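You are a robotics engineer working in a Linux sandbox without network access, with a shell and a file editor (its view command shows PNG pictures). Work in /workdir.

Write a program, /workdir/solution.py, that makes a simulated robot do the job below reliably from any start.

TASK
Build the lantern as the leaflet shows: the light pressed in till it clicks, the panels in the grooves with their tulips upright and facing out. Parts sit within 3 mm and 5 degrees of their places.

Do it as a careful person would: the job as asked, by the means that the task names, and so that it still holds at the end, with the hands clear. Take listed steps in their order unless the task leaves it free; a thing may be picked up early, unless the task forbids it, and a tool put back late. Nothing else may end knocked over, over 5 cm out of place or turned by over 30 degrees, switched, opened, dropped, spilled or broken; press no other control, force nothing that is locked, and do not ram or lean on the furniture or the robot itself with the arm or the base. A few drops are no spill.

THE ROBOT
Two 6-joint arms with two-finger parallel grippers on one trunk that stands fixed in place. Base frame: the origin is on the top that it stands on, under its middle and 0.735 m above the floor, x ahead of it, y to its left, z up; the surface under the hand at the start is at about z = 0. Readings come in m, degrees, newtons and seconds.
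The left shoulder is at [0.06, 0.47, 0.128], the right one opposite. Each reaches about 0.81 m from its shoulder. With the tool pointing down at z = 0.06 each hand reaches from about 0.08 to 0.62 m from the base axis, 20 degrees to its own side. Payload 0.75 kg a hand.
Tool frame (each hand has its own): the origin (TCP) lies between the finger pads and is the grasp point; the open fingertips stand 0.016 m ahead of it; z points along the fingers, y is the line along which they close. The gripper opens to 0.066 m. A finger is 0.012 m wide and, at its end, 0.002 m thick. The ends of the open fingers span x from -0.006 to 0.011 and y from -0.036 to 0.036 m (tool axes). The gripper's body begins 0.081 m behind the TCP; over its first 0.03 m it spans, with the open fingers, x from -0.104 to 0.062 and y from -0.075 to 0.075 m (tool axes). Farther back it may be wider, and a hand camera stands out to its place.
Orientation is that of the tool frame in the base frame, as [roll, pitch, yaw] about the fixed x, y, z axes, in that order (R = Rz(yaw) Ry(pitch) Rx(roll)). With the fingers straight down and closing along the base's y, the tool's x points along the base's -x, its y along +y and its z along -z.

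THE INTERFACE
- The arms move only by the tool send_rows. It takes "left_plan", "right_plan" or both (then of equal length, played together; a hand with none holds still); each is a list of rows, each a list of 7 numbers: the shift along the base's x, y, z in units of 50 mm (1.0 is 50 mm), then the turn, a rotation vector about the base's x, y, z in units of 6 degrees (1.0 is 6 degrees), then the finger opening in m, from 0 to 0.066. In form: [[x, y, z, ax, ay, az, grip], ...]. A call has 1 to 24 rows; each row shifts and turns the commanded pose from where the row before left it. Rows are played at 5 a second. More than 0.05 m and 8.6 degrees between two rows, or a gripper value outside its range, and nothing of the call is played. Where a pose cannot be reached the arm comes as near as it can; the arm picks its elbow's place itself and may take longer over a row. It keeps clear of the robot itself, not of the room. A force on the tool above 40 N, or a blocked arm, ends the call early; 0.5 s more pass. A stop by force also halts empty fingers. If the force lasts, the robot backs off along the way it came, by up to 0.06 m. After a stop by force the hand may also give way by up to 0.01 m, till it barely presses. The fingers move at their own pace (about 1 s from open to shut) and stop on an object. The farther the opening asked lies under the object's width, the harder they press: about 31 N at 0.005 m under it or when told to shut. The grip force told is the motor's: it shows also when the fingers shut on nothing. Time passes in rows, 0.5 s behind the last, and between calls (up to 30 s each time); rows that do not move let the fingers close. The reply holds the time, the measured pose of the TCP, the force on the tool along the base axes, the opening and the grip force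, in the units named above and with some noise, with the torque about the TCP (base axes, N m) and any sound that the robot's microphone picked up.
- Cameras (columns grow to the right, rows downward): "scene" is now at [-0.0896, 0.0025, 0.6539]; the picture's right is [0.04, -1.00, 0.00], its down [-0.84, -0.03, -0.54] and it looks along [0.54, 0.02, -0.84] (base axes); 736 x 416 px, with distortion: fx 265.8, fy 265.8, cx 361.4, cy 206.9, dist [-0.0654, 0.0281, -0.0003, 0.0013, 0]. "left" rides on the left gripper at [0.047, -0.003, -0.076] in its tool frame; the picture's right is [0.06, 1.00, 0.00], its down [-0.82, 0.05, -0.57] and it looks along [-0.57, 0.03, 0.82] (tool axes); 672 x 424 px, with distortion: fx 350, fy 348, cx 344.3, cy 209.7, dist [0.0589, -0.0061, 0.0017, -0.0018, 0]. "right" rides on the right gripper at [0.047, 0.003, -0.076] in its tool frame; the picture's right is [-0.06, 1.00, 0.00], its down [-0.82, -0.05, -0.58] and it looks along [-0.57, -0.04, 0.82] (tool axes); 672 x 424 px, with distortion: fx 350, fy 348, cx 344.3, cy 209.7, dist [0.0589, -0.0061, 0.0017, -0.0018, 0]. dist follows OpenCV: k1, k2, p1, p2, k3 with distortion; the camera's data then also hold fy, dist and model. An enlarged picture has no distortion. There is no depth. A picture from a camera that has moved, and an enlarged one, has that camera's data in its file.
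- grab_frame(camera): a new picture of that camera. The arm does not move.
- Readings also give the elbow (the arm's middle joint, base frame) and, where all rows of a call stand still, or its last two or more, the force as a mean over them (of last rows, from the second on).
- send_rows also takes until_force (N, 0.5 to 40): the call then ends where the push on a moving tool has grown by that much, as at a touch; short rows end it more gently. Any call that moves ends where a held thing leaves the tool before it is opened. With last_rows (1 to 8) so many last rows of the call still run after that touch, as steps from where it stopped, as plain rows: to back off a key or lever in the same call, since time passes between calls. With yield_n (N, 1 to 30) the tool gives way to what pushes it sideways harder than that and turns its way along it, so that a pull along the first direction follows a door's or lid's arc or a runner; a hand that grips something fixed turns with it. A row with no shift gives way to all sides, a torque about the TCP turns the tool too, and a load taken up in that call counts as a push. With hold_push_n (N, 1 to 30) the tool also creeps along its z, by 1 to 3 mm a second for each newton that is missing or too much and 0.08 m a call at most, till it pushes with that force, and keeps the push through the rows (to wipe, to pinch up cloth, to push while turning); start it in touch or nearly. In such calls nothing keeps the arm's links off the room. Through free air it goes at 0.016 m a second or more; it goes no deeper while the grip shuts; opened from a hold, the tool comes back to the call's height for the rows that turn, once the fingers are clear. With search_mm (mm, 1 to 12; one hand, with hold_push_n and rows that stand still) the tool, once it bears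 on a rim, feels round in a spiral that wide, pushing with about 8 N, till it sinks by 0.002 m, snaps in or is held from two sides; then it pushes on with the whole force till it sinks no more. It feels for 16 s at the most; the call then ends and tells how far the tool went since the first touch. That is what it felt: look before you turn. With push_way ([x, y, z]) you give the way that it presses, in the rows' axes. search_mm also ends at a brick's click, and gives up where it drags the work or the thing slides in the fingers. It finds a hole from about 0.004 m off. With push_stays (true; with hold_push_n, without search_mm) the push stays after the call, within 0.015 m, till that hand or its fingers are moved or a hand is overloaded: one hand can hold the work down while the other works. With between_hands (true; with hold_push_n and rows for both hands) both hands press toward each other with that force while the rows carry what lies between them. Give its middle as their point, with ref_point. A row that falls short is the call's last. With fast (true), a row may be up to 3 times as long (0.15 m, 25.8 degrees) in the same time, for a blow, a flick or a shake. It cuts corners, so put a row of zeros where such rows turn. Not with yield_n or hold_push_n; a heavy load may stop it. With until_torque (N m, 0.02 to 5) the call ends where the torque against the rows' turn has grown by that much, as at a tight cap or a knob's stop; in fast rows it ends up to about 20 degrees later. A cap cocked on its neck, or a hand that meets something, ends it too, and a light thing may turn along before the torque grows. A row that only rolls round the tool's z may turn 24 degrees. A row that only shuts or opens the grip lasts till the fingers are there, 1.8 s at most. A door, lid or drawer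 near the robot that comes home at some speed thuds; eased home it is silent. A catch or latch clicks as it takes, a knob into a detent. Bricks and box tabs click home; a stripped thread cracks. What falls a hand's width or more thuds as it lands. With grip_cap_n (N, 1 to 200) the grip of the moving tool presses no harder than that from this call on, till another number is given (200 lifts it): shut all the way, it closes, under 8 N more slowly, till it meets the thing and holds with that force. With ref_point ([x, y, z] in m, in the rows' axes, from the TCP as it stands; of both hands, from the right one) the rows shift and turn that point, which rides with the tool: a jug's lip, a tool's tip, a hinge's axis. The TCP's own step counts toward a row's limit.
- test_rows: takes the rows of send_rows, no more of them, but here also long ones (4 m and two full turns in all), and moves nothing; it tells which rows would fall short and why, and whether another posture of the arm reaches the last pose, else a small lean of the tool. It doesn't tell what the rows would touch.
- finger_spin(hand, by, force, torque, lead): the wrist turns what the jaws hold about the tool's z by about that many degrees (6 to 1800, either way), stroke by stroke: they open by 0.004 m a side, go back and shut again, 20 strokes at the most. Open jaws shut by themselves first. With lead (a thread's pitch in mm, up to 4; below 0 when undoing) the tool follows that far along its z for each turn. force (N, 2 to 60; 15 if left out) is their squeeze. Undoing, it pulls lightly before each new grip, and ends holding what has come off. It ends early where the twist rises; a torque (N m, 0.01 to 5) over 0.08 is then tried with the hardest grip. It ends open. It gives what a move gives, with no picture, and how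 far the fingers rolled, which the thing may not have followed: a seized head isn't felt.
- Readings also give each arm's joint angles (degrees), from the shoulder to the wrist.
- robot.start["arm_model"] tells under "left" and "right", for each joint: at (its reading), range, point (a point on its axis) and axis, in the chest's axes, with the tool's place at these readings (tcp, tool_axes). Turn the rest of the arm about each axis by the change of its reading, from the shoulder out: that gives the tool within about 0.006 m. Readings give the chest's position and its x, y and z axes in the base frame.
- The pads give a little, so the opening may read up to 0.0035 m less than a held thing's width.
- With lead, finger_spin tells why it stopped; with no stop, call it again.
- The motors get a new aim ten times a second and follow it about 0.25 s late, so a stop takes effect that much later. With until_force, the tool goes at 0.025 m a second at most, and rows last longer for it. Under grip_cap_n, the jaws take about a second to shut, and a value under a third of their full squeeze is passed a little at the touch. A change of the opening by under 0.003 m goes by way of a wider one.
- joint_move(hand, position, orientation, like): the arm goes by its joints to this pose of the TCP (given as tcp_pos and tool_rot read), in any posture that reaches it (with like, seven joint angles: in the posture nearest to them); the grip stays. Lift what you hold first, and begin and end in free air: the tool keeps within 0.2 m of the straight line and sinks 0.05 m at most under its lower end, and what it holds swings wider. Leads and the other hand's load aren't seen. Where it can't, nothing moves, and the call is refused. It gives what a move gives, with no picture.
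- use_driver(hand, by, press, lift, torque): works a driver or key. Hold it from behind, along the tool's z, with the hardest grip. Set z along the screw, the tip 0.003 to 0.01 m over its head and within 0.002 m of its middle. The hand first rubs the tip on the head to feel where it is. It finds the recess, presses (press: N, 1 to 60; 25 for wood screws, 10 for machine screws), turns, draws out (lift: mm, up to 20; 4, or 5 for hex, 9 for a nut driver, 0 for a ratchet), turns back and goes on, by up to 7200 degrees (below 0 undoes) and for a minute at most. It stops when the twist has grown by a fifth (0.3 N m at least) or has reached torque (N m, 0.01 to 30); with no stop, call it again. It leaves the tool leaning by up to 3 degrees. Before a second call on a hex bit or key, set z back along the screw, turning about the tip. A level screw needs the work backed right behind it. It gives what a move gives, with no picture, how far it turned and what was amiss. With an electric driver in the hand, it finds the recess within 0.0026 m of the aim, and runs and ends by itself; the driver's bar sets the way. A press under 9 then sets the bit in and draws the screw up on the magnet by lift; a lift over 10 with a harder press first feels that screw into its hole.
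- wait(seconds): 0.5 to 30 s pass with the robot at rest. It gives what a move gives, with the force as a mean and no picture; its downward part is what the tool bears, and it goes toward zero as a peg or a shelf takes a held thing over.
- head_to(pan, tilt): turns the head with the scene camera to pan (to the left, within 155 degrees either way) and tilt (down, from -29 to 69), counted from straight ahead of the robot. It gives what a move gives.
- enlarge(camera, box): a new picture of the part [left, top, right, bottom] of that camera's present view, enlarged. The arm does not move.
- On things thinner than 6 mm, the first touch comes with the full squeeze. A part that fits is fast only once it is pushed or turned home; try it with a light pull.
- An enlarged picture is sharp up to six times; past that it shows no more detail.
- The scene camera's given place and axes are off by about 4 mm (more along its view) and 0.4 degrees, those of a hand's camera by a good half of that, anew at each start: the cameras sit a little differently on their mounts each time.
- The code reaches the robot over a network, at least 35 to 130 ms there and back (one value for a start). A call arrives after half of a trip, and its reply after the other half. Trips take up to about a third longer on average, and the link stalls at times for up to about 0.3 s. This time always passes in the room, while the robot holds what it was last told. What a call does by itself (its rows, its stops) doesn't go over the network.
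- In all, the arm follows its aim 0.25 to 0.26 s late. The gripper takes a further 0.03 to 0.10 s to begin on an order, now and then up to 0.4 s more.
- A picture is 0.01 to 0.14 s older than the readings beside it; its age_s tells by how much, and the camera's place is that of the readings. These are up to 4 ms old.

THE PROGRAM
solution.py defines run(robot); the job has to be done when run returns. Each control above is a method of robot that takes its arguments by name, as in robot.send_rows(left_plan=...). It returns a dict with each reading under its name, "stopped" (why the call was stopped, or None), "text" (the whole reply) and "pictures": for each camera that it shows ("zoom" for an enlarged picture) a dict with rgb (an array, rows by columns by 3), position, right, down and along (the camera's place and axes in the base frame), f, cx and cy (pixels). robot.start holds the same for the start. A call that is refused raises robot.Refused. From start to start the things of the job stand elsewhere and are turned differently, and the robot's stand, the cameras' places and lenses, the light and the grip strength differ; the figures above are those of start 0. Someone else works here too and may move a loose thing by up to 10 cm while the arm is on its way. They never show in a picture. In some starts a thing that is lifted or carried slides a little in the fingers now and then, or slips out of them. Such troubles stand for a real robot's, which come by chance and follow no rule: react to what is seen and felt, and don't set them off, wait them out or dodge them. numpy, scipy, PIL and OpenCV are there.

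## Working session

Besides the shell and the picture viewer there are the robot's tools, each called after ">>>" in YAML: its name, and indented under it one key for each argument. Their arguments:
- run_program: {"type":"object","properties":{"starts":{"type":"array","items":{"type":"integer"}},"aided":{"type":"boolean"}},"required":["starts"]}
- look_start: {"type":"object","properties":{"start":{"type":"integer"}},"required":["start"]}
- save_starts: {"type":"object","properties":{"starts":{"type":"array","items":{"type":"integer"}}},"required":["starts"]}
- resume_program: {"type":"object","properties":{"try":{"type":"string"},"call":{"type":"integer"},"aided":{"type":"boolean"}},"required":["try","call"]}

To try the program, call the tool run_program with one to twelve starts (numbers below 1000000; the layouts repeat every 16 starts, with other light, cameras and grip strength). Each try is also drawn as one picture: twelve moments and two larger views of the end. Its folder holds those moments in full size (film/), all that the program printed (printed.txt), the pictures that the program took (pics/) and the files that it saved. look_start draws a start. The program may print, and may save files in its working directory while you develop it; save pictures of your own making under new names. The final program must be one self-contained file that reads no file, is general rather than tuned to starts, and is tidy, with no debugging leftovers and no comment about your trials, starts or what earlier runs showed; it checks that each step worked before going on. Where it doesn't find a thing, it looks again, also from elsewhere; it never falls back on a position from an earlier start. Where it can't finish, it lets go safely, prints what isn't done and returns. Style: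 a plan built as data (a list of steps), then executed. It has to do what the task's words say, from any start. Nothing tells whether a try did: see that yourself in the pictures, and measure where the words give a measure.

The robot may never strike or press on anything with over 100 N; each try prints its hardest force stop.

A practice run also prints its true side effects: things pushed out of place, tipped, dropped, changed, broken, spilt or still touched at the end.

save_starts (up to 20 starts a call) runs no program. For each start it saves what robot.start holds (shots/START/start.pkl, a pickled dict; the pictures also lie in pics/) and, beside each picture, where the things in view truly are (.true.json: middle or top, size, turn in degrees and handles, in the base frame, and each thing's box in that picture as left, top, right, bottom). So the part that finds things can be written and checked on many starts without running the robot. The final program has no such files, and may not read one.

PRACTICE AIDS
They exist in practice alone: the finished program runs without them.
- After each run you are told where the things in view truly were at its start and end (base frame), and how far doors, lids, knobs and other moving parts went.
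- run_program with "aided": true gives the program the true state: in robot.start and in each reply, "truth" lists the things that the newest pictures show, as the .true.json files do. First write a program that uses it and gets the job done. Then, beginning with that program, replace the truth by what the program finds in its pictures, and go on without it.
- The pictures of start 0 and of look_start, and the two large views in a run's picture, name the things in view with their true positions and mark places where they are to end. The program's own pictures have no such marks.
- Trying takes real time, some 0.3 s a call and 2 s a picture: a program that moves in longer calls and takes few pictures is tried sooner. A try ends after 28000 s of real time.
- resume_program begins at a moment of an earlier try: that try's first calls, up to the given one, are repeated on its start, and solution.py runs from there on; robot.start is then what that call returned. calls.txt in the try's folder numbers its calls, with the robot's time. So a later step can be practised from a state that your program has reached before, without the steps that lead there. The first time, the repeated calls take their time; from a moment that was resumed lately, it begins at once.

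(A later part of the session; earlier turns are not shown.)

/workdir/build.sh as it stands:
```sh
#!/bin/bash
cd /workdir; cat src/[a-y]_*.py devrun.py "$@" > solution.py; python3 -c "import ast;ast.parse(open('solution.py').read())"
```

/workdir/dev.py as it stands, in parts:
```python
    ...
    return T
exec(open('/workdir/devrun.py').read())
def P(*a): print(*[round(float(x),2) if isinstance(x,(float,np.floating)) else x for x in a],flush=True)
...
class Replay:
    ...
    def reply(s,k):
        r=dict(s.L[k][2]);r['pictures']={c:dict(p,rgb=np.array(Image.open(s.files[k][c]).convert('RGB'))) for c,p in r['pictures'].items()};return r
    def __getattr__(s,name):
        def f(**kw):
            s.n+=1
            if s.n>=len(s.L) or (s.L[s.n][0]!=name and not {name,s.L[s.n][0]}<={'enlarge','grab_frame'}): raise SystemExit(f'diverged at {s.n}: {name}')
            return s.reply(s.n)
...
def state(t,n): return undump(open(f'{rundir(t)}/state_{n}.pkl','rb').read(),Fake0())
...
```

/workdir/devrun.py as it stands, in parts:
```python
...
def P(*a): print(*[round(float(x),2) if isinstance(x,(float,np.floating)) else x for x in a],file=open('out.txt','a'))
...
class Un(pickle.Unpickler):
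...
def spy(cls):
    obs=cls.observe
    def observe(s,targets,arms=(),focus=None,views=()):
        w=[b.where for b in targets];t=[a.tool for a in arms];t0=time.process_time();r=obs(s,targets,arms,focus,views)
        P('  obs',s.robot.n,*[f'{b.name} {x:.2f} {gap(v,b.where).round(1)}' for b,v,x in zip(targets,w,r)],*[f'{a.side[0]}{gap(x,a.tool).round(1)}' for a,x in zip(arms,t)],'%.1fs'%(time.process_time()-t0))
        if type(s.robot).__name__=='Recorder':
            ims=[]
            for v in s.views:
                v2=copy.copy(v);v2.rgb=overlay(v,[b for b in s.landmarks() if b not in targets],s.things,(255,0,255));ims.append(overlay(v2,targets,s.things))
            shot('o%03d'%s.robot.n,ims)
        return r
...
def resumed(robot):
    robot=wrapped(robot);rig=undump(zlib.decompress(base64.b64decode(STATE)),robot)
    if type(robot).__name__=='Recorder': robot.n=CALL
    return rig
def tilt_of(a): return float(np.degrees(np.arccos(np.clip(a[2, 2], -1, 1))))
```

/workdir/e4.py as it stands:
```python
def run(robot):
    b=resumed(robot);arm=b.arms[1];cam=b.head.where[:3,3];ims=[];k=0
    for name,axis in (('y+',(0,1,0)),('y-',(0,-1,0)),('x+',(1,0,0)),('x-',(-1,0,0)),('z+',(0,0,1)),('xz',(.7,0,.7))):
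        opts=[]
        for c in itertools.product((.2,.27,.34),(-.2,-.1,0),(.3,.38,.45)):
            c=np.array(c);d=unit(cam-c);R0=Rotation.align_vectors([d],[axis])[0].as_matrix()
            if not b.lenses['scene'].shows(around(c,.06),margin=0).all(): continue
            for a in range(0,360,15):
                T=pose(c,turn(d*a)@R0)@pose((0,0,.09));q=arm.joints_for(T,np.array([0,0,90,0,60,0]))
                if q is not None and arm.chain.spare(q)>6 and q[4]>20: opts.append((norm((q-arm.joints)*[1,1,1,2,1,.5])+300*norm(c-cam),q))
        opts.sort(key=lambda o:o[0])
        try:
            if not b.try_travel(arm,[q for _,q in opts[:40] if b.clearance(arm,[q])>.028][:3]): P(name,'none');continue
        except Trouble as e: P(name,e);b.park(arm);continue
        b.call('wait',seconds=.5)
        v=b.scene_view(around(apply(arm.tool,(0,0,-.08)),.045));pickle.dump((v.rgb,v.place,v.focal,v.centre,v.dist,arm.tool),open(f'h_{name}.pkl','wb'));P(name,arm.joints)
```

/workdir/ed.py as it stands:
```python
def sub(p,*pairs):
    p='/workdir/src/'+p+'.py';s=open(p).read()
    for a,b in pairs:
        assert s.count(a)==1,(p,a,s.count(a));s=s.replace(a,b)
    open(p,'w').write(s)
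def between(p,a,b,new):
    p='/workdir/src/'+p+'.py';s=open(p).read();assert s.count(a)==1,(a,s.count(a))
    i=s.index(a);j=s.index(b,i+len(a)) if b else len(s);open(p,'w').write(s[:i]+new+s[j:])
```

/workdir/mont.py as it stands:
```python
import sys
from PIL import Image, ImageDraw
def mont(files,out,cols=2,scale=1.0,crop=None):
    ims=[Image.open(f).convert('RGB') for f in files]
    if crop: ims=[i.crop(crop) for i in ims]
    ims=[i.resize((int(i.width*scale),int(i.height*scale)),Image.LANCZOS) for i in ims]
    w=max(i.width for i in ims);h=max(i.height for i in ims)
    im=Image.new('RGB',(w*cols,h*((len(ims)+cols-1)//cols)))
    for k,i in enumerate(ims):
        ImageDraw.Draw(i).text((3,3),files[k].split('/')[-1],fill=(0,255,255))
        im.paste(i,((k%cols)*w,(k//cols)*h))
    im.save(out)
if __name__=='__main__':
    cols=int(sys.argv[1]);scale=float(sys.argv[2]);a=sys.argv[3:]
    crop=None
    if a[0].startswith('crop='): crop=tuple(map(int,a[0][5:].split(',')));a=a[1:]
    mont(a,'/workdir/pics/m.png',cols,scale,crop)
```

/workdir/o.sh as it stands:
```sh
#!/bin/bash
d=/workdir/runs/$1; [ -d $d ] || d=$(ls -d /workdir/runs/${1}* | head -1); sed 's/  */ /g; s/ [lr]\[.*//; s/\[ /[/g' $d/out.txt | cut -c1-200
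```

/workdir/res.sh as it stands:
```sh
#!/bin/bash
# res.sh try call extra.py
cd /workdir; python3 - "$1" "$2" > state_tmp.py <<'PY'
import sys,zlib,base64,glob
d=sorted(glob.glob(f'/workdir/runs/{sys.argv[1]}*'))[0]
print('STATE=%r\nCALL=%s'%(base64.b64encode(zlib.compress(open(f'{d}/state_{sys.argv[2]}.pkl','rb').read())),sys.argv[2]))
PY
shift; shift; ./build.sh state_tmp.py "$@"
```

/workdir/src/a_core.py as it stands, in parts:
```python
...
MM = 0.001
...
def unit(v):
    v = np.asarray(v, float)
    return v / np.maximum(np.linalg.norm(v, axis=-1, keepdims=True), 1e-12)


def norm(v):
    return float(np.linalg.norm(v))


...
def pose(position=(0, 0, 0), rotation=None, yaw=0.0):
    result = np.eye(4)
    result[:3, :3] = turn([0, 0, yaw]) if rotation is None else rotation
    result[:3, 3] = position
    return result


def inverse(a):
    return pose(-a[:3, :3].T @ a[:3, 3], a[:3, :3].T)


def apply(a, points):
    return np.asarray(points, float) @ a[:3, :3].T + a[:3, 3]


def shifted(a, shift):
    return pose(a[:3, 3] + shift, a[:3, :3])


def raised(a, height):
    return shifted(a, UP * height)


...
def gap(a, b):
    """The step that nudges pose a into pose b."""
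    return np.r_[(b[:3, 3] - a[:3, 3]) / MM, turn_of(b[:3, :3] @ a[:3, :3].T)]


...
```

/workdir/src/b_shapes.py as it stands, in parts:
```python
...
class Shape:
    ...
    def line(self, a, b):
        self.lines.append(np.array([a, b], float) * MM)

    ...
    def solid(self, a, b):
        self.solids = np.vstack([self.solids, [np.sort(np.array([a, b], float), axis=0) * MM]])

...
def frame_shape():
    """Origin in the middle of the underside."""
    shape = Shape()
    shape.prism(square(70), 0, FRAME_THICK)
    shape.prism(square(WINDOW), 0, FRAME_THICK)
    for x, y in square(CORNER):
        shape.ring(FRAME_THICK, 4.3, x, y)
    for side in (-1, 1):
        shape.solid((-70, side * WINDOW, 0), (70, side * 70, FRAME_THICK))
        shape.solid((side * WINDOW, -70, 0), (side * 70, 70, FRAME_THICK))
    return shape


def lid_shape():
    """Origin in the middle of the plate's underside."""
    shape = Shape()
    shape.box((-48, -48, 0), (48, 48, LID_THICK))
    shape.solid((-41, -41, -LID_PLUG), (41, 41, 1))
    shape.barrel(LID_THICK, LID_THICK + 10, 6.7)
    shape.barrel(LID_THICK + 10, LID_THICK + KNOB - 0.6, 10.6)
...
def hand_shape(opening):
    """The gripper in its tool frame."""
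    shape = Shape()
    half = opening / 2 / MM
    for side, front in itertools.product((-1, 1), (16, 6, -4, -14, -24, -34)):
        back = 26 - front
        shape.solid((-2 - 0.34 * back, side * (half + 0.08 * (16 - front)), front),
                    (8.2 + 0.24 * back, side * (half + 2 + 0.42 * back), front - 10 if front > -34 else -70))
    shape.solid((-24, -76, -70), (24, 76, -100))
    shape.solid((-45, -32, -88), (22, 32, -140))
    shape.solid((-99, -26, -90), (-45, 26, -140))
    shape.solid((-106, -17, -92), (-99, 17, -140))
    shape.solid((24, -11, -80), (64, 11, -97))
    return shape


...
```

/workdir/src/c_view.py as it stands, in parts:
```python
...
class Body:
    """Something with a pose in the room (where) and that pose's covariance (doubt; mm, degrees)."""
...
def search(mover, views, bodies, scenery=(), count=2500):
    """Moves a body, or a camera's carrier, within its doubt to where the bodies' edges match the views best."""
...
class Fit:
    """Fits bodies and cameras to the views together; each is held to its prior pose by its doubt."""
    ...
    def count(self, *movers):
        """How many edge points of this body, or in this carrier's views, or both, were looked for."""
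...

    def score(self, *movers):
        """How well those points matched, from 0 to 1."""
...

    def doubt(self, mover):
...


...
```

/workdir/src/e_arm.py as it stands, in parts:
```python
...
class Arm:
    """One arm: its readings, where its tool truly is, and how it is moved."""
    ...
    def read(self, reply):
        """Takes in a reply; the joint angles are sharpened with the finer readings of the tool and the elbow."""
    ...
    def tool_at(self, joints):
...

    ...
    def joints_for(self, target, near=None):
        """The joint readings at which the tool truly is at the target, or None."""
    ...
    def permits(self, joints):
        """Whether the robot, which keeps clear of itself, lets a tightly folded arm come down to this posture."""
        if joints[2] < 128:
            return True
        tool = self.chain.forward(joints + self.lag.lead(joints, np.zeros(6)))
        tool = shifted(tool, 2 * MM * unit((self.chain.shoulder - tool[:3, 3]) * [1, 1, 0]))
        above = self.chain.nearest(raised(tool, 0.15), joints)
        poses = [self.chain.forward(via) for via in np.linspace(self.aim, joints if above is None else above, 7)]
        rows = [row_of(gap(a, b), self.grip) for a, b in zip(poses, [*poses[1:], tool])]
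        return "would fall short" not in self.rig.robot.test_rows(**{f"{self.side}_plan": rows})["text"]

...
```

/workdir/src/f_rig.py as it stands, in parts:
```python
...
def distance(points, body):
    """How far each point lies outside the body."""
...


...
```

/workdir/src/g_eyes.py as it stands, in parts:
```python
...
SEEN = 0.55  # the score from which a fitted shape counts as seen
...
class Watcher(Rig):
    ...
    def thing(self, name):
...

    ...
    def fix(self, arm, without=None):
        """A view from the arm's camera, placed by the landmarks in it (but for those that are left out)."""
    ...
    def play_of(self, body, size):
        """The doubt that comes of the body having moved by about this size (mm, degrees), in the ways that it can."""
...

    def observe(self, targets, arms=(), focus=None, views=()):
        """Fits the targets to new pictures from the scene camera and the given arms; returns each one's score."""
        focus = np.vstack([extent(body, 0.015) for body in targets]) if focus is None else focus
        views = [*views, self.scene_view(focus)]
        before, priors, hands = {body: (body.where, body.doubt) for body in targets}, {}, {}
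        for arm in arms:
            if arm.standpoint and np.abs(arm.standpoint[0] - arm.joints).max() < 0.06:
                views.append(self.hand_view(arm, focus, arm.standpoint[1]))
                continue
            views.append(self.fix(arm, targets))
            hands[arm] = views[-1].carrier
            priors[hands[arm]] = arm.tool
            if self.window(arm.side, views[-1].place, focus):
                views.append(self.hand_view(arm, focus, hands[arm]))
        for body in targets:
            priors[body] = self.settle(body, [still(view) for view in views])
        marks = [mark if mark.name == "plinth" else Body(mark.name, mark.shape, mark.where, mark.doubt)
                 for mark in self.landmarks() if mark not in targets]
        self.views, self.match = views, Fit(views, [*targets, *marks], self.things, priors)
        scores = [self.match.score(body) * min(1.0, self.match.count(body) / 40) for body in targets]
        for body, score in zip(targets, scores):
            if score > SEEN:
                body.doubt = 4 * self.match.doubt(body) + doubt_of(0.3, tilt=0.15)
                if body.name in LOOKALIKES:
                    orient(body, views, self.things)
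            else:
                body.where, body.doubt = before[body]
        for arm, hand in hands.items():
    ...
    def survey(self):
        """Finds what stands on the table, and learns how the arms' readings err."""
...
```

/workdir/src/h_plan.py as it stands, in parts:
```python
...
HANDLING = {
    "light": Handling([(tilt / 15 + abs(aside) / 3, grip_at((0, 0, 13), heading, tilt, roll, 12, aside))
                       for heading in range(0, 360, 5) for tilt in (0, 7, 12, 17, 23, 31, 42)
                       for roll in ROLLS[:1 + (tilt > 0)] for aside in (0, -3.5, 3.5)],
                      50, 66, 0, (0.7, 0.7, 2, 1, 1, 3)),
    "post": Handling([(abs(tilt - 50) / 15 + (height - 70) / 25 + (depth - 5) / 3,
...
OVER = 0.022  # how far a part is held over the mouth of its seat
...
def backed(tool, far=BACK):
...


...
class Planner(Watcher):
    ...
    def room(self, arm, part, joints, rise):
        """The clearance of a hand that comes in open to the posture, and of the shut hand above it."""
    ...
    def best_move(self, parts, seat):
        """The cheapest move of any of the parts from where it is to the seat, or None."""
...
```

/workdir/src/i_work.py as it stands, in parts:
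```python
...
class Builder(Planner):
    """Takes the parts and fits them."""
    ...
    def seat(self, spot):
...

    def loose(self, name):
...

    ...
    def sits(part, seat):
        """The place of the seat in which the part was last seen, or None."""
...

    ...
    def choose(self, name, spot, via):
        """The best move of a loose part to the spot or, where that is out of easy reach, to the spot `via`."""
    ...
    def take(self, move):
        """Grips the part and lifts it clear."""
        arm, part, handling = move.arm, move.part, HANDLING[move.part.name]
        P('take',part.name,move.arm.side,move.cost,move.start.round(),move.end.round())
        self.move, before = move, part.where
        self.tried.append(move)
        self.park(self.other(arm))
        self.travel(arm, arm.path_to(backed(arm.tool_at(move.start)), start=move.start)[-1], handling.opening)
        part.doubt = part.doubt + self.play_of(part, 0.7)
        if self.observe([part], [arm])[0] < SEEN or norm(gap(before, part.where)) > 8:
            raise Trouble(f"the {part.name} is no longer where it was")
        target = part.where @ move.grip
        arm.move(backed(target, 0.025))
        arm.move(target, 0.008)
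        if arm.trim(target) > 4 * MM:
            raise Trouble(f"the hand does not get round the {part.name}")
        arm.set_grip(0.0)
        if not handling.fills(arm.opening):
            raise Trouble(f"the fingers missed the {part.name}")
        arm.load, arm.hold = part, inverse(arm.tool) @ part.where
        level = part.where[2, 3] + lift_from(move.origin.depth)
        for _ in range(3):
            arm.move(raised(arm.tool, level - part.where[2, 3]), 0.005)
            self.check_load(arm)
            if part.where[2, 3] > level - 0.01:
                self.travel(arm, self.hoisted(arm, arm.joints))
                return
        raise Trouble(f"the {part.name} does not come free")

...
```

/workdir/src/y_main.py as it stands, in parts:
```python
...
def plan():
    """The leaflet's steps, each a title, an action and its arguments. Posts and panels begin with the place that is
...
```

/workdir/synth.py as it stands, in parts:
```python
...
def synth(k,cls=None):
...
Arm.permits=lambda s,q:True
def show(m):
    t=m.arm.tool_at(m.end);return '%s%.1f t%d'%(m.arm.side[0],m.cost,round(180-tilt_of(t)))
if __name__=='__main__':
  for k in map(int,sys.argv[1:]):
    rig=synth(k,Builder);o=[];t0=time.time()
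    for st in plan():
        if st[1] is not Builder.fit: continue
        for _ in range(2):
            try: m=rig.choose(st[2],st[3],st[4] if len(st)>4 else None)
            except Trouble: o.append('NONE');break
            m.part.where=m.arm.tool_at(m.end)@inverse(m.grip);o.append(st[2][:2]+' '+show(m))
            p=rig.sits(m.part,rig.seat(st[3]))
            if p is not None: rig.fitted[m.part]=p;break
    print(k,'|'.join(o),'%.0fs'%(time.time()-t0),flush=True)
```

View /workdir/pics/m.png

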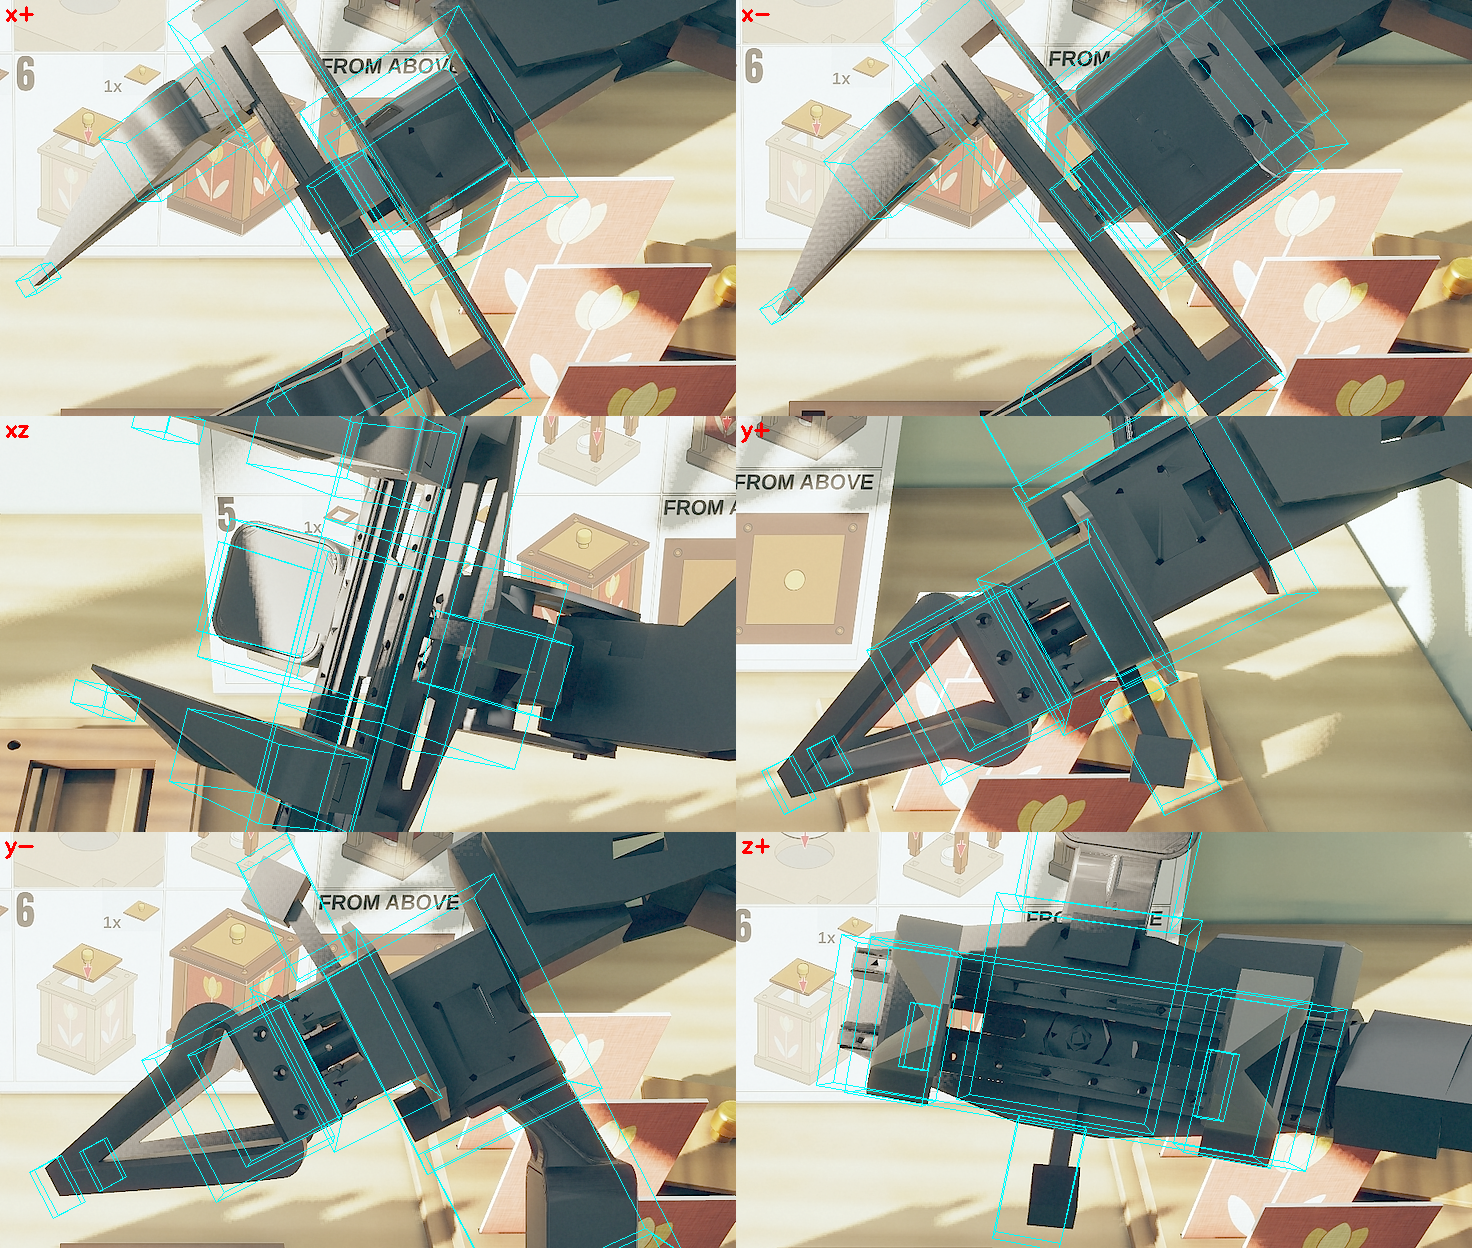

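```bash
cd /workdir && cat > /tmp/e.py <<'EOF'
from ed import *
between('b_shapes','''    for side, front in itertools.product((-1, 1), (16, 6''','''    shape.solid((-99''','''    for side in (-1, 1):
        for front in (16, 6, -4, -14, -24, -34):
            back = 26 - front
            shape.solid((-2 - 0.34 * back, side * (half + 0.08 * (16 - front)), front),
                        (8.2 + 0.24 * back, side * (half + 2 + 0.42 * back), front - 10))
        shape.solid((-28, side * (half + 4), -41), (30, side * (half + 28), -62))
        shape.solid((-21, side * (half + 4), -62), (21, side * (half + 28), -70))
    shape.solid((-21, -76, -70), (21, 76, -103))
    for x, y in ((32, 20), (29, 38), (25, 57)):
        shape.solid((-x, -y, -95), (x, y, -103))
    shape.solid((-45, -32, -88), (22, 32, -140))
''')
sub('b_shapes',('shape.solid((24, -11, -80)','shape.solid((21, -11, -80)'))
sub('g_eyes',('''    def observe(self, targets, arms=(), focus=None, views=()):
        """Fits the targets to new pictures from the scene camera and the given arms; returns each one's score."""
''','''    def observe(self, targets, arms=(), focus=None, views=(), known=False):
        """Fits the targets to new pictures from the scene camera and the given arms; returns each one's score.
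        Targets that are well known also help to place the hands."""
'''),('self.fix(arm, targets)','self.fix(arm, () if known else targets)'))
sub('i_work',('if self.observe([part], [arm])[0] < SEEN or norm(gap(before','if self.observe([part], [arm], known=True)[0] < SEEN or norm(gap(before'))
s=open('devrun.py').read().replace('focus=None,views=()):','focus=None,views=(),known=False):').replace('obs(s,targets,arms,focus,views)','obs(s,targets,arms,focus,views,known)');open('devrun.py','w').write(s)
EOF
PYTHONPATH=. python3 /tmp/e.py; cat > t49.py <<'EOF'
import dev,re
from dev import *
dev.P=lambda *a:None
for t in sys.argv[1:]:
    r=Replay(t);lines=open(r.d+'/out.txt').read().splitlines();st=None;o=[]
    for i,l in enumerate(lines):
        if l.startswith('state'): st=int(l.split()[1])
        if l.startswith('take') and st:
            name,side=l.split()[1:3];n=int(next(x for x in lines[i:] if 'obs' in x).split()[1]);k=n
            while r.L[k][0]!='send_rows': k-=1
            res=[]
            for known in (False,True):
                b=state(t,st);b.robot=r;r.n=k
                for a in b.arms: a.read(r.L[k][2])
                arm=b.arms[side=='right'];part=min(b.loose(name),key=lambda p:distance(apply(arm.tool,[(0,0,.045)]),p)[0]);w=part.where
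                part.doubt=part.doubt+b.play_of(part,.7)
                try: s=b.observe([part],[arm],known=known)[0]
                except SystemExit: break
                res.append((s,gap(w,part.where),arm.tool))
            st=None
            if len(res)==2:
                d=gap(res[0][2],res[1][2])
                if abs(res[0][0]-res[1][0])>.02 or norm(d[:3])>.7: print(t,n,name,'%.2f %.2f'%(res[0][0],res[1][0]),res[0][1][:3].round(1),res[1][1][:3].round(1),d.round(1),flush=True)
                o.append(1)
    print(t,len(o))
EOF
export OMP_NUM_THREADS=1; (timeout 570 python3 t49.py 029_start145 029_start152 029_start153 029_start154 026_start113 026_start97 028_start133 > o1.txt 2>&1 & timeout 570 python3 t49.py 029_start155 029_start157 029_start158 029_start159 028_start140 028_start134 028_start136 > o2.txt 2>&1; wait); cat o1.txt o2.txt
```

```text
029_start145 84 light 0.70 0.82 [-4.8 -0.4 -0.8] [ 0.1 -0.3  0. ] [ 3.9 -0.3  0.7  0.4 -0.6  0.4]
029_start145 581 panel 0.94 0.87 [ 0.5 -0.4  1.7] [-0.  -0.3 -2.6] [-0.3  0.  -0.  -0.  -0.1 -0. ]
029_start145 674 lid 0.90 0.79 [ 1.3  4.1 -2.9] [ 2.8  2.6 -5.1] [-0.6 -2.5  1.6 -0.3 -0.1 -0.1]
029_start145 12
029_start152 11
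029_start153 11
029_start154 11
026_start113 10
026_start97 607 lid 0.80 0.81 [-0.6  0.6  0.9] [-0.7  0.7  1.1] [ 1.1  0.5  0.2 -0.1  0.3  0.1]
026_start97 12
028_start133 106 post 0.87 0.87 [-0.3 -0.3  0.6] [ 0.2  0.  -0.1] [ 0.4  0.2 -0.7  0.  -0.1 -0.1]
028_start133 513 lid 0.63 0.75 [-1.8 -2.1  0. ] [-4.7 -6.1  0. ] [-0.4 -0.4 -0.2 -0.  -0.  -0. ]
028_start133 11
029_start155 11
029_start157 11
029_start158 10
029_start159 556 frame 0.92 0.92 [ 0.3  0.2 -0.4] [ 0.   0.1 -0.1] [-0.1 -0.8 -0.3  0.2 -0.1  0.1]
029_start159 599 lid 0.86 0.86 [-0.3  0.2  0.4] [ 0.3 -0.3 -0.4] [ 0.5 -0.2 -0.8 -0.2 -0.   0. ]
029_start159 11
028_start140 11
028_start134 53 light 0.71 0.86 [-4.4 -1.1 -0.6] [-0.1  0.2  1. ] [ 3.9  1.   1.2  0.2 -0.2 -0.1]
028_start134 421 panel 0.84 0.80 [ 0.8 -0.4  1.2] [ 2.  -0.9 -0.7] [-0.7  0.3 -0.5  0.  -0.1 -0.1]
028_start134 556 lid 0.57 0.52 [3.9 4.  1.7] [0. 0. 0.] [-2.1 -2.2 -1.1 -0.2  0.1  0.1]
028_start134 11
028_start136 11
```

```bash
cd /workdir && for t in 028_start134 028_start133; do ./o.sh $t | grep "obs.* lid"; done; python3 mont.py 2 0.6 runs/028_start134/o556.jpg runs/028_start133/o513.jpg runs/029_start145/o043.jpg
```

```text
 obs 19 lid 0.88 [-1.3 0.3 0.7 0.5 -0.1 0.2] 0.4s
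 obs 44 lid 0.67 [-10. -5.8 -1.4 -0.9 -0.1 -0.4]
 obs 556 lid 0.57 [3.9 4.1 1.7 0.5 0.5 -0.1]
 obs 564 lid 0.62 [5.2 2.5 -1.9 1.5 2.5 0.5]
 obs 573 lid 0.80 [-4.1 -4.6 1.8 0.1 -2.8 -0.4] frame 0.90 [-0. 0.1 -0.2 0.1 0.2 0.1]
 obs 579 lid 0.80 [0. 0.3 -0.1 0.1 0. -0. ] frame 0.89 [-0. -0. 0.1 -0. -0. 0. ]
 obs 583 lid 0.78 [0. 0.1 0.1 0.2 -0.1 -0.1] frame 0.90 [0.1 -0.4 -0. 0.1 0. 0. ]
 obs 589 lid 0.78 [-0.9 -0.6 0.9 0. 0.1 0.2]
 obs 18 lid 0.90 [-0.6 0.2 0.2 0.2 0.1 -0.3] 0.3s
 obs 43 lid 0.77 [4. 6.7 0.8 0.1 -0.1 -0.2]
 obs 513 lid 0.64 [-1.7 -2.2 -0.1 0.1 0. 0.3]
 obs 519 lid 0.71 [-2.7 -3.5 0.3 -0.2 0.2 0.1]
 obs 528 lid 0.83 [0.3 4.4 0.5 -0. 0.1 0.1] frame 0.91 [-0. -0.1 -0.1 0. 0.1 0.1]
 obs 535 lid 0.80 [0.2 0.2 -0.2 0.2 -0.1 0. ] frame 0.90 [0.1 0.1 0. -0. -0. -0. ]
 obs 539 lid 0.78 [0.3 -0.1 -0.3 0.1 0.1 0.1] frame 0.89 [0.4 -0. 0.2 0. -0. -0. ]
 obs 545 lid 0.79 [0.7 0.3 1.3 0.1 0.1 0.1]
```

View /workdir/pics/m.png

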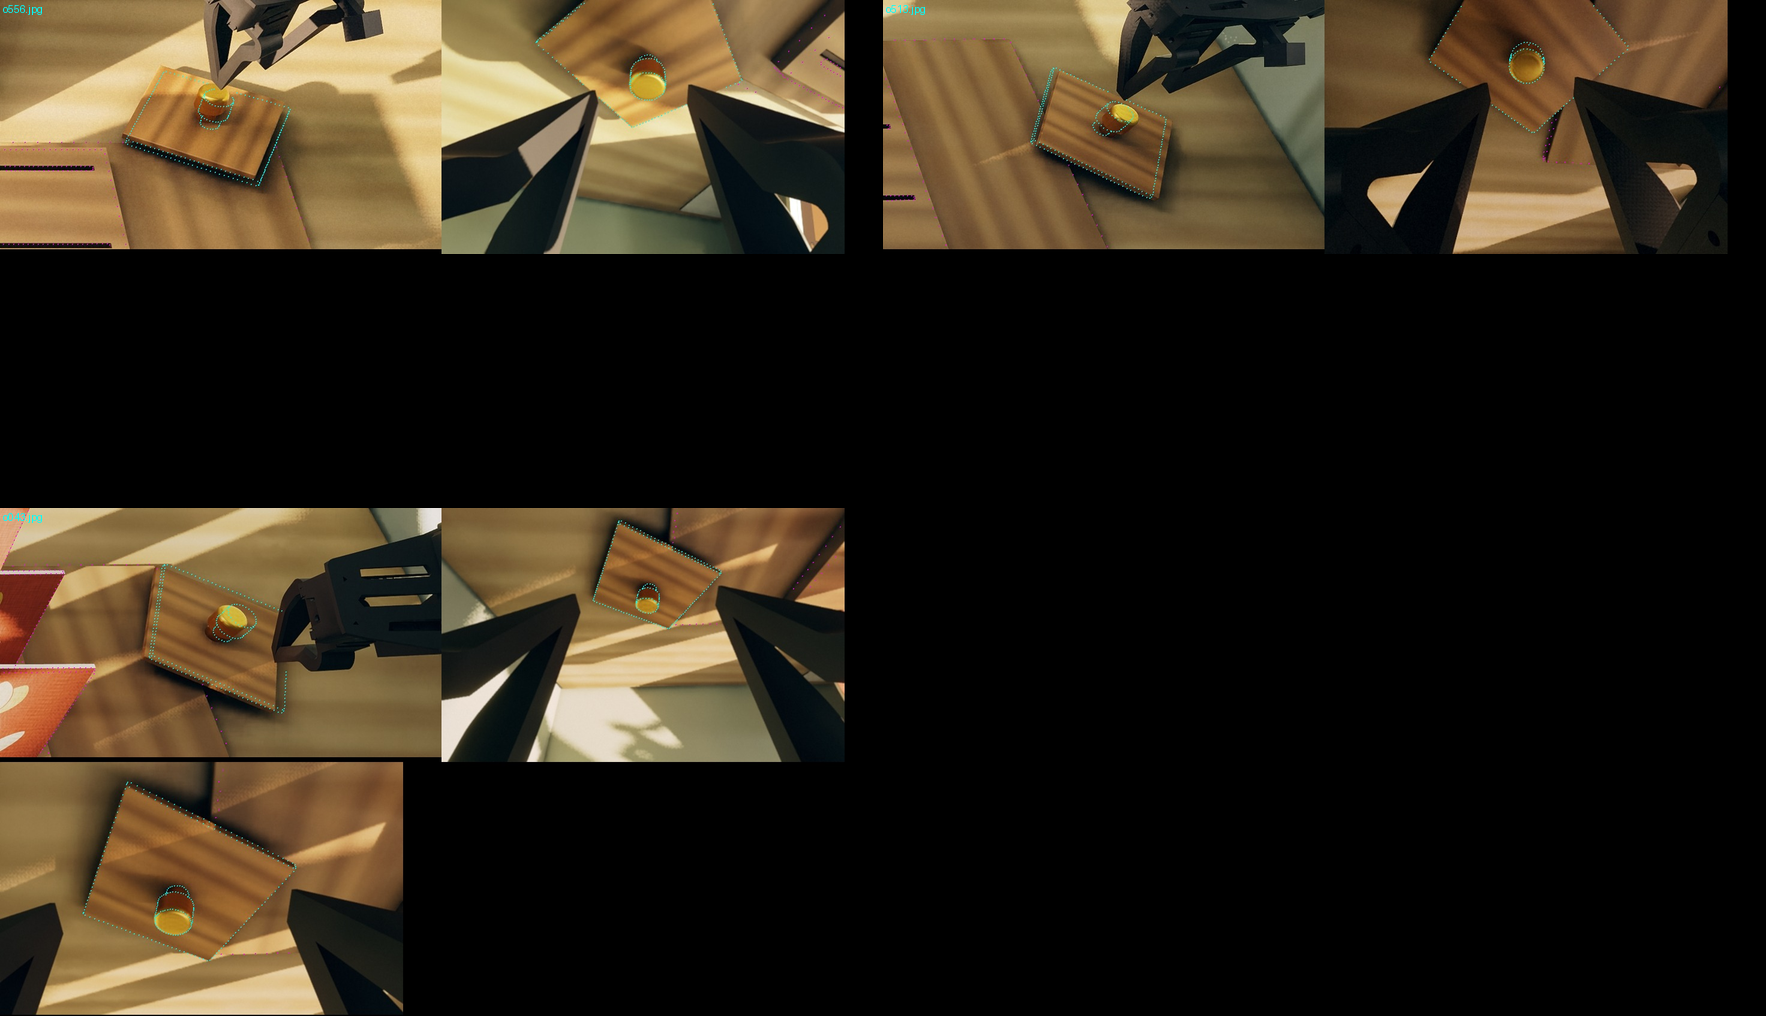

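```bash
cd /workdir && cat > /tmp/e.py <<'EOF'
from ed import *
sub('g_eyes',('''    def observe(self, targets, arms=(), focus=None, views=(), known=False):
        """Fits the targets to new pictures from the scene camera and the given arms; returns each one's score.
        Targets that are well known also help to place the hands."""
''','''    def realign(self, hand, body, marks):
        """The error of a hand that sees few landmarks passes to the body that it looks at. Shifts both to where the
        scene camera shows the body, if all then matches better."""
        places = {mover: mover.where for mover in self.match.movers}
        twin, sight = Body(body.name, body.shape, body.where), unit(body.where[:3, 3] - self.head.where[:3, 3])
        twin.doubt[:3, :3] += 5 ** 2 * (np.eye(3) - np.outer(sight, sight))
        search(twin, [view for view in self.views if view.carrier is self.head], [twin], self.things)
        hand.where, body.where = shifted(hand.where, twin.where[:3, 3] - body.where[:3, 3]), twin.where
        match = Fit(self.views, [body, *marks], self.things, self.match.priors)
        P('  realign',self.match.score(body,self.head),match.score(body,self.head),self.match.score(),match.score(),gap(places[body],body.where).round(1))
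        if match.score() > self.match.score() + 0.01:
            self.match = match
        else:
            for mover, where in places.items():
                mover.where = where

    def observe(self, targets, arms=(), focus=None, views=()):
        """Fits the targets to new pictures from the scene camera and the given arms; returns each one's score."""
'''),('self.fix(arm, () if known else targets)','self.fix(arm, targets)'),
('''        scores = [self.match.score(body) * min''','''        if len(arms) == len(hands) == len(targets) == 1 and self.match.count(targets[0], self.head) > 40:
            self.realign(hands[arms[0]], targets[0], marks)
        scores = [self.match.score(body) * min'''))
sub('i_work',('[arm], known=True)','[arm])'))
s=open('devrun.py').read().replace(',known=False):','):').replace(',views,known)',',views)');open('devrun.py','w').write(s)
EOF
PYTHONPATH=. python3 /tmp/e.py; cat > t50.py <<'EOF'
# replays the survey of a run with the current code, skipping the motion calls
import dev
from dev import *
class Loose(Replay):
    def __getattr__(s,name):
        def f(**kw):
            if name in('grab_frame','enlarge'):
                s.n+=1
                while s.L[s.n][0] not in('grab_frame','enlarge') or s.L[s.n][1]['camera']!=kw['camera']: s.n+=1
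            return s.reply(s.n)
        return f
def skip(s):
    r=s.robot;k=r.n+1
    while r.L[k][0] in('grab_frame','enlarge'): k+=1
    while r.L[k][0] not in('grab_frame','enlarge'): k+=1
    r.n=k-1
    for a in s.arms: a.read(r.L[k-1][2] if r.L[k-1][0]!='test_rows' else r.L[k][2])
    return True
Arm.wake=lambda s,x:None
def park(s,arm):
    if np.abs(arm.joints-Arm.PARKED).max()>1.5: skip(s)
Builder.park=park;Builder.try_travel=lambda s,a,g:skip(s)
def PP(*a):
    if a[0] in('  realign',) or (a[0]=='  obs' and a[2][:2]=='li'): print(*[round(float(x),2) if isinstance(x,(float,np.floating)) else x for x in a])
dev.P=PP
for t in sys.argv[1:]:
    print(t);b=Builder(Loose(t));b.survey()
EOF
python3 t50.py 028_start134 028_start133 029_start145 029_start155 | sed 's/  */ /g'
```

```text
028_start134
 obs 19 lid 0.88 [-1.1 0.2 0.5 0.6 -0. 0.2] 0.3s
 obs 20 light 0.87 [-1. 0.5 0.7 0.5 0.3 0. ] 0.3s
 realign 0.29 0.86 0.67 0.8 [5.9 5.6 4.3 0.8 0.2 0.1]
 obs 44 lid 0.85 [-2.1 1.2 2.1 -0.3 0. 0.1] r[ 7.2 4.8 2.5 0.8 -0.1 0.2] 1.8s
 realign 0.82 0.83 0.79 0.79 [ 0. -0. -0. -0. -0. 0.]
 obs 48 light 0.85 [-1.3 1.2 1.8 0. 0.7 -0. ] r[ 1.6 -0.5 1. -0.1 0.2 0. ] 1.8s
028_start133
 obs 18 lid 0.90 [-0.6 0.2 0.2 0.2 0.1 -0.3] 0.3s
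 obs 19 light 0.93 [-0.3 -0.3 -0.7 0.5 1.1 0. ] 0.3s
 realign 0.5 0.89 0.8 0.91 [-4.6 -6.1 0. -0.3 0.1 0.1]
 obs 43 lid 0.90 [-0.5 0.6 0.7 -0.1 -0. -0. ] r[-3.1 -4.9 -0.5 -0.5 0.4 -0. ] 1.5s
 realign 0.92 0.92 0.8 0.8 [ 0. -0. -0. 0. 0. 0.]
 obs 48 light 0.92 [-1.1 1.1 2.3 0.3 0.2 0. ] r[-0.2 -0.4 1.3 -0. 0.2 0.1] 1.1s
029_start145
 obs 18 lid 0.92 [ 1.5 -2.2 -2.7 -0.6 -0.6 0.1] 0.4s
 obs 19 light 0.92 [-0.6 0.1 -0.1 0.9 0.7 0. ] 0.4s
 realign 0.24 0.89 0.68 0.86 [ 0.9 4.9 -2.2 0.3 -0.3 0.3]
 obs 43 lid 0.88 [-1.4 1.4 2.1 0.3 -0. -0. ] r[ 1.8 3.4 -1.9 0.9 0.5 0.4] 1.6s
 realign 0.86 0.87 0.73 0.72 [ 0.1 -0.1 -0.1 -0. 0. -0. ]
 obs 47 light 0.88 [-1.2 1.7 3.2 -0.3 0.1 0. ] r[-0.1 1. 0.9 -0.3 0.1 -0. ] 2.0s
029_start155
 obs 18 lid 0.89 [-1.1 0.8 0.7 -0.6 -0.5 0.9] 0.3s
 obs 19 light 0.93 [ 1.3 -1.5 -4. 0.3 0.1 0. ] 0.3s
 realign 0.89 0.89 0.89 0.89 [-0. 0. 0. 0. 0. -0.]
 obs 43 lid 0.88 [-1.4 1.4 1.8 0.3 -0.1 0.2] r[-0.1 -1.9 -0.4 0.2 0.1 0.1] 1.0s
 realign 0.92 0.92 0.77 0.77 [ 0. -0. -0. -0. -0. 0.]
 obs 48 light 0.90 [-0.5 0.4 1. 0.1 0.3 -0. ] r[-0. -1.2 0.3 0. 0. 0. ] 1.2s
```

```bash
cd /workdir && python3 - <<'EOF'
s=open('t49.py').read()
s=s.replace("try: s=b.observe([part],[arm],known=known)[0]","Builder.realign=RA if known else lambda *a:None\n                try: s=b.observe([part],[arm])[0]").replace("for t in sys.argv","RA=Builder.realign\nfor t in sys.argv")
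open('t49.py','w').write(s)
EOF
export OMP_NUM_THREADS=1; (timeout 570 python3 t49.py 029_start145 029_start152 026_start97 028_start133 028_start134 029_start159 028_start140 > o1.txt 2>&1 & timeout 570 python3 synth.py 1 5 15 8 12 0 6 2 > o2.txt 2>&1; wait); cat o1.txt o2.txt
```

```text
029_start145 84 light 0.70 0.82 [-4.8 -0.4 -0.8] [ 0.1 -0.4 -0.2] [4.7 0.  0.5 0.  0.1 0. ]
029_start145 176 light 0.74 0.85 [0.9 0.5 0.4] [4.5 0.3 1.3] [ 3.2 -0.2  0.7  0.1  0.   0.2]
029_start145 12
029_start152 11
026_start97 12
028_start133 513 lid 0.63 0.70 [-1.8 -2.1  0. ] [-3.6 -4.8 -0.1] [-1.4 -2.  -0.1 -0.2  0.1 -0. ]
028_start133 11
028_start134 53 light 0.71 0.87 [-4.4 -1.1 -0.6] [-0.2  0.3  0.9] [ 3.9  0.9  1.2  0.2 -0.2 -0.1]
028_start134 556 lid 0.57 0.88 [3.9 4.  1.7] [7.8 6.9 3.6] [ 2.9  2.1  1.6  0.2 -0.2 -0. ]
028_start134 11
029_start159 11
028_start140 11
1 li r4.3 t12|po l2.1 t50|po l2.0 t40|po l1.6 t45|po l2.4 t30|pa r1.9 t20|pa l2.4 t30|pa r1.9 t20|pa r1.1 t10|pa r1.2 t0|fr l1.8 t0|li r0.6 t0 54s
5 li r3.1 t7|po l2.0 t50|po l1.8 t45|po r1.8 t50|po l2.0 t50|pa r2.7 t30|pa r2.0 t20|pa r0.9 t0|pa r1.1 t0|fr l3.7 t20|li r0.6 t0 36s
15 li r3.2 t7|po l1.4 t50|po l2.1 t40|po l1.4 t50|po l1.4 t50|pa r4.0 t35|pa l2.3 t30|pa r4.0 t35|pa r2.1 t30|pa r3.3 t20|fr l1.8 t0|li r1.8 t15 31s
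8 li r2.7 t0|po l1.4 t50|po l2.1 t40|po l1.4 t50|po l1.4 t50|pa r3.9 t35|pa l2.3 t30|pa r4.0 t35|pa r2.1 t30|pa r3.3 t30|fr l1.8 t0|li r1.7 t15 25s
12 li r2.5 t0|po l1.9 t50|po l2.0 t45|po r1.6 t50|po l1.9 t45|pa r2.6 t30|pa l4.1 t35|pa r2.6 t30|pa r1.5 t10|pa r1.8 t10|fr l2.1 t0|li r1.4 t15 26s
0 li r2.1 t0|po l2.0 t50|po l1.8 t45|po r1.8 t50|po l2.0 t50|pa r2.7 t30|pa r2.0 t20|pa r0.9 t0|pa r1.1 t0|fr l3.7 t20|li r0.6 t0 16s
6 li r2.3 t0|po l1.4 t50|po l2.1 t40|po l1.4 t50|po l1.4 t50|pa r4.0 t35|pa l2.3 t30|pa r4.0 t35|pa r2.1 t30|pa r3.5 t20|fr l1.8 t0|li r1.7 t15 20s
2 li r1.6 t0|po l2.0 t50|po l1.8 t45|po r1.8 t50|po l2.0 t50|pa r2.7 t30|pa r2.0 t20|pa r0.9 t0|pa r1.1 t0|fr l3.7 t20|li r0.6 t0 13s
```

```bash
cd /workdir && cat > t51.py <<'EOF'
from synth import *
def near(b,arm,q,op,spare):
    tool=arm.tool_at(q);sk=hand_shape(op).skin;pts=apply(tool,sk);o={}
    for x in b.things+b.fixtures:
        if x is spare: continue
        d=distance(pts,x);c=[(d.min(),sk[d.argmin()])]
        if x.name in HANDLING:
            l=apply(inverse(tool)@x.where,x.shape.skin);d=distance(l,Body('h',hand_shape(op),pose()));c.append((d.min(),l[d.argmin()]))
        for d,p in c:
            if d<o.get(x.name,(.014,))[0]: o[x.name]=(d,p)
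    return o
def rep(b,arm,path,op,spare):
    o={}
    for q in path:
        for k,v in near(b,arm,q,op,spare).items():
            if v[0]<o.get(k,(1,))[0]: o[k]=v
    return ' '.join(f'{k} {v[0]/MM:.1f}@{(v[1]/MM).round().astype(int)}' for k,v in o.items())
def tops(b,name,spot,n):
    G=HANDLING[name].grips;keep=list(G)
    for _ in range(n):
        m=b.best_move(b.loose(name),b.seat(spot))
        if m is None: break
        a=m.arm;op=HANDLING[name].opening
        print(show(m),'tilt',round(180-tilt_of(m.grip)),(m.grip[:3,3]/MM).round(),m.start.round(),m.end.round(),'| S',rep(b,a,[m.start,*a.line(m.start,backed(a.tool_at(m.start)))],op,m.part),'| E',rep(b,a,[m.end],op,m.part),'q3 up',a.joints_for(raised(a.tool_at(m.end),spot.depth+OVER),m.end)[2].round(),flush=True)
        G[:]=[g for g in G if g[1] is not m.grip]
    G[:]=keep
if __name__=='__main__':
    st=plan()
    for t,n in (('029_start145',47),):
        b=state(t,n);tops(b,'light',st[1][3],5)
    b=synth(6,Builder)
    for s in st[1:]:
        if s[1] is not Builder.fit: continue
        if s[2]=='panel': tops(b,'panel',s[4],4);break
        m=b.choose(*s[2:4],s[4] if len(s)>4 else None);m.part.where=m.arm.tool_at(m.end)@inverse(m.grip);b.fitted[m.part]=b.sits(m.part,b.seat(s[3]))
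EOF
OMP_NUM_THREADS=1 timeout 570 python3 t51.py | sed 's/  */ /g'
```

```text
r3.9 t12 tilt 12 [ 4. -3. 24.] [ 34. -24. 155. 15. 54. 59.] [69. 38. 68. 4. 86. 12.] | S panel board 8.9@[-5 39 16] panel 9.3@[ 30 61 -41] foot 7.6@[ -9 -43 6] | E plinth 4.8@[ -5 -39 16] q3 up 65.0
r4.0 t12 tilt 12 [-0. 0. 25.] [ 35. -27. 156. 15. 54. -115.] [ 68. 22. 94. 7. 53. -32.] | S panel board 9.1@[ 11 -39 16] panel 10.8@[-28 -61 -41] foot 7.7@[13 43 6] | E plinth 5.0@[ 11 -39 16] q3 up 92.0
r4.1 t12 tilt 12 [ 4. -3. 24.] [ 33. -25. 156. 15. 54. 63.] [69. 38. 68. 5. 86. 17.] | S panel board 8.9@[-5 39 16] foot 7.2@[ -9 -43 6] | E plinth 4.8@[ -5 -39 16] q3 up 66.0
r4.3 t12 tilt 12 [ 4. -4. 24.] [ 33. -26. 157. 16. 53. 67.] [68. 37. 69. 5. 85. 21.] | S panel board 8.9@[-5 39 16] foot 6.7@[ -7 -76 -103] | E plinth 4.8@[ -5 -39 16] q3 up 66.0
r4.4 t12 tilt 12 [-0. 0. 25.] [ 35. -27. 157. 15. 53. -110.] [ 69. 22. 95. 6. 52. -26.] | S panel board 9.1@[ 11 -39 16] foot 6.7@[ 7 76 -92] | E plinth 5.0@[ 11 -39 16] q3 up 93.0
r4.0 t35 tilt 35 [ -0. 1. 121.] [ 54. 28. 76. -18. 106. 143.] [ 51. 28. 71. 26. 55. -50.] | S | E post 8.6@[ 30 -15 -41] q3 up 33.0
r4.3 t40 tilt 40 [ -0. -10. 121.] [ 54. 29. 77. -21. 109. 142.] [ 50. 28. 73. 32. 50. -54.] | S | E post 8.1@[ 36 -10 -43] q3 up 40.0
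r4.4 t45 tilt 45 [ -0. -20. 120.] [ 62. 23. 89. -19. 109. 151.] [ 50. 28. 76. 39. 46. -60.] | S | E post 9.8@[ 38 -2 -70] q3 up 46.0
r4.4 t40 tilt 40 [ -0. -20. 121.] [ 53. 27. 79. -22. 107. 142.] [ 51. 30. 71. 31. 51. -53.] | S | E post 10.2@[ -5 -11 16] q3 up 34.0
```

```bash
cd /workdir && python3 - <<'EOF'
s=open('t51.py').read();s=s[s.index('def near'):s.index("if __name__")].replace('print(','P(').replace(',flush=True','')
s+='''
def show(m):
    t=m.arm.tool_at(m.end);return '%s%.1f t%d'%(m.arm.side[0],m.cost,round(180-tilt_of(t)))
def run(robot):
    b=resumed(robot);pm=Arm.permits;memo={}
    def permits(s,q):
        k=tuple(q.round(2))
        if k not in memo:
            memo[k]=pm(s,q);P('   permit',memo[k],q.round(),b.room(s,b.thing('light'),q,.028)/MM)
        return memo[k]
    Arm.permits=permits
    tops(b,'light',plan()[1][3],7)
'''
open('e4.py','w').write(s)
EOF
./res.sh 029_start145 47 e4.py
```

```text
(no output)
```

>>> resume_program:
  try: "029_start145"
  call: 47

```text
start 145: the program ran to its end; ended at 226 s after 245 calls; force stops 0; side effects: none; picture: runs/031_start145/film.png
truly, at the start (base frame, m): lantern plinth middle [0.216, -0.025, 0.014], turned -90.0 degrees; grooved post middle [0.161, 0.351, 0.089], turned 0.0 degrees; tulip panel middle [0.164, -0.245, 0.073], turned -90.0 degrees; grooved post middle [0.161, 0.287, 0.089], turned 0.0 degrees; tulip panel middle [0.234, -0.245, 0.073], turned -90.0 degrees; grooved post middle [0.161, 0.223, 0.089], turned -180.0 degrees; tulip panel middle [0.304, -0.245, 0.073], turned -90.0 degrees; grooved post middle [0.161, 0.159, 0.089], turned -90.0 degrees; tulip panel middle [0.374, -0.245, 0.073], turned -90.0 degrees; top frame middle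 [0.311, 0.255, 0.026], turned -90.0 degrees; lantern lid middle [0.338, -0.457, 0.025], turned 66.0 degrees; puck light middle [0.149, -0.358, 0.023], turned 121.0 degrees; lantern leaflet middle [0.526, 0.065, 0.133], turned -91.0 degrees; post board middle [0.266, 0.255, 0.013], turned -90.0 degrees; panel board middle [0.266, -0.305, 0.013], turned -90.0 degrees
truly, at the end (base frame, m): lantern plinth middle [0.216, -0.025, 0.014], turned -90.0 degrees; grooved post middle [0.161, 0.351, 0.089], turned 0.0 degrees; tulip panel middle [0.164, -0.245, 0.073], turned -90.0 degrees; grooved post middle [0.161, 0.287, 0.089], turned 0.0 degrees; tulip panel middle [0.234, -0.245, 0.073], turned -90.0 degrees; grooved post middle [0.161, 0.223, 0.089], turned -180.0 degrees; tulip panel middle [0.304, -0.245, 0.073], turned -90.0 degrees; grooved post middle [0.161, 0.159, 0.089], turned -90.0 degrees; tulip panel middle [0.374, -0.245, 0.073], turned -90.0 degrees; top frame middle [0.311, 0.255, 0.026], turned -90.0 degrees; lantern lid middle [0.338, -0.457, 0.025], turned 66.0 degrees; puck light middle [0.149, -0.358, 0.023], turned 121.0 degrees; panel board middle [0.266, -0.305, 0.013], turned -90.0 degrees; post board middle [0.266, 0.255, 0.013], turned -90.0 degrees
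```

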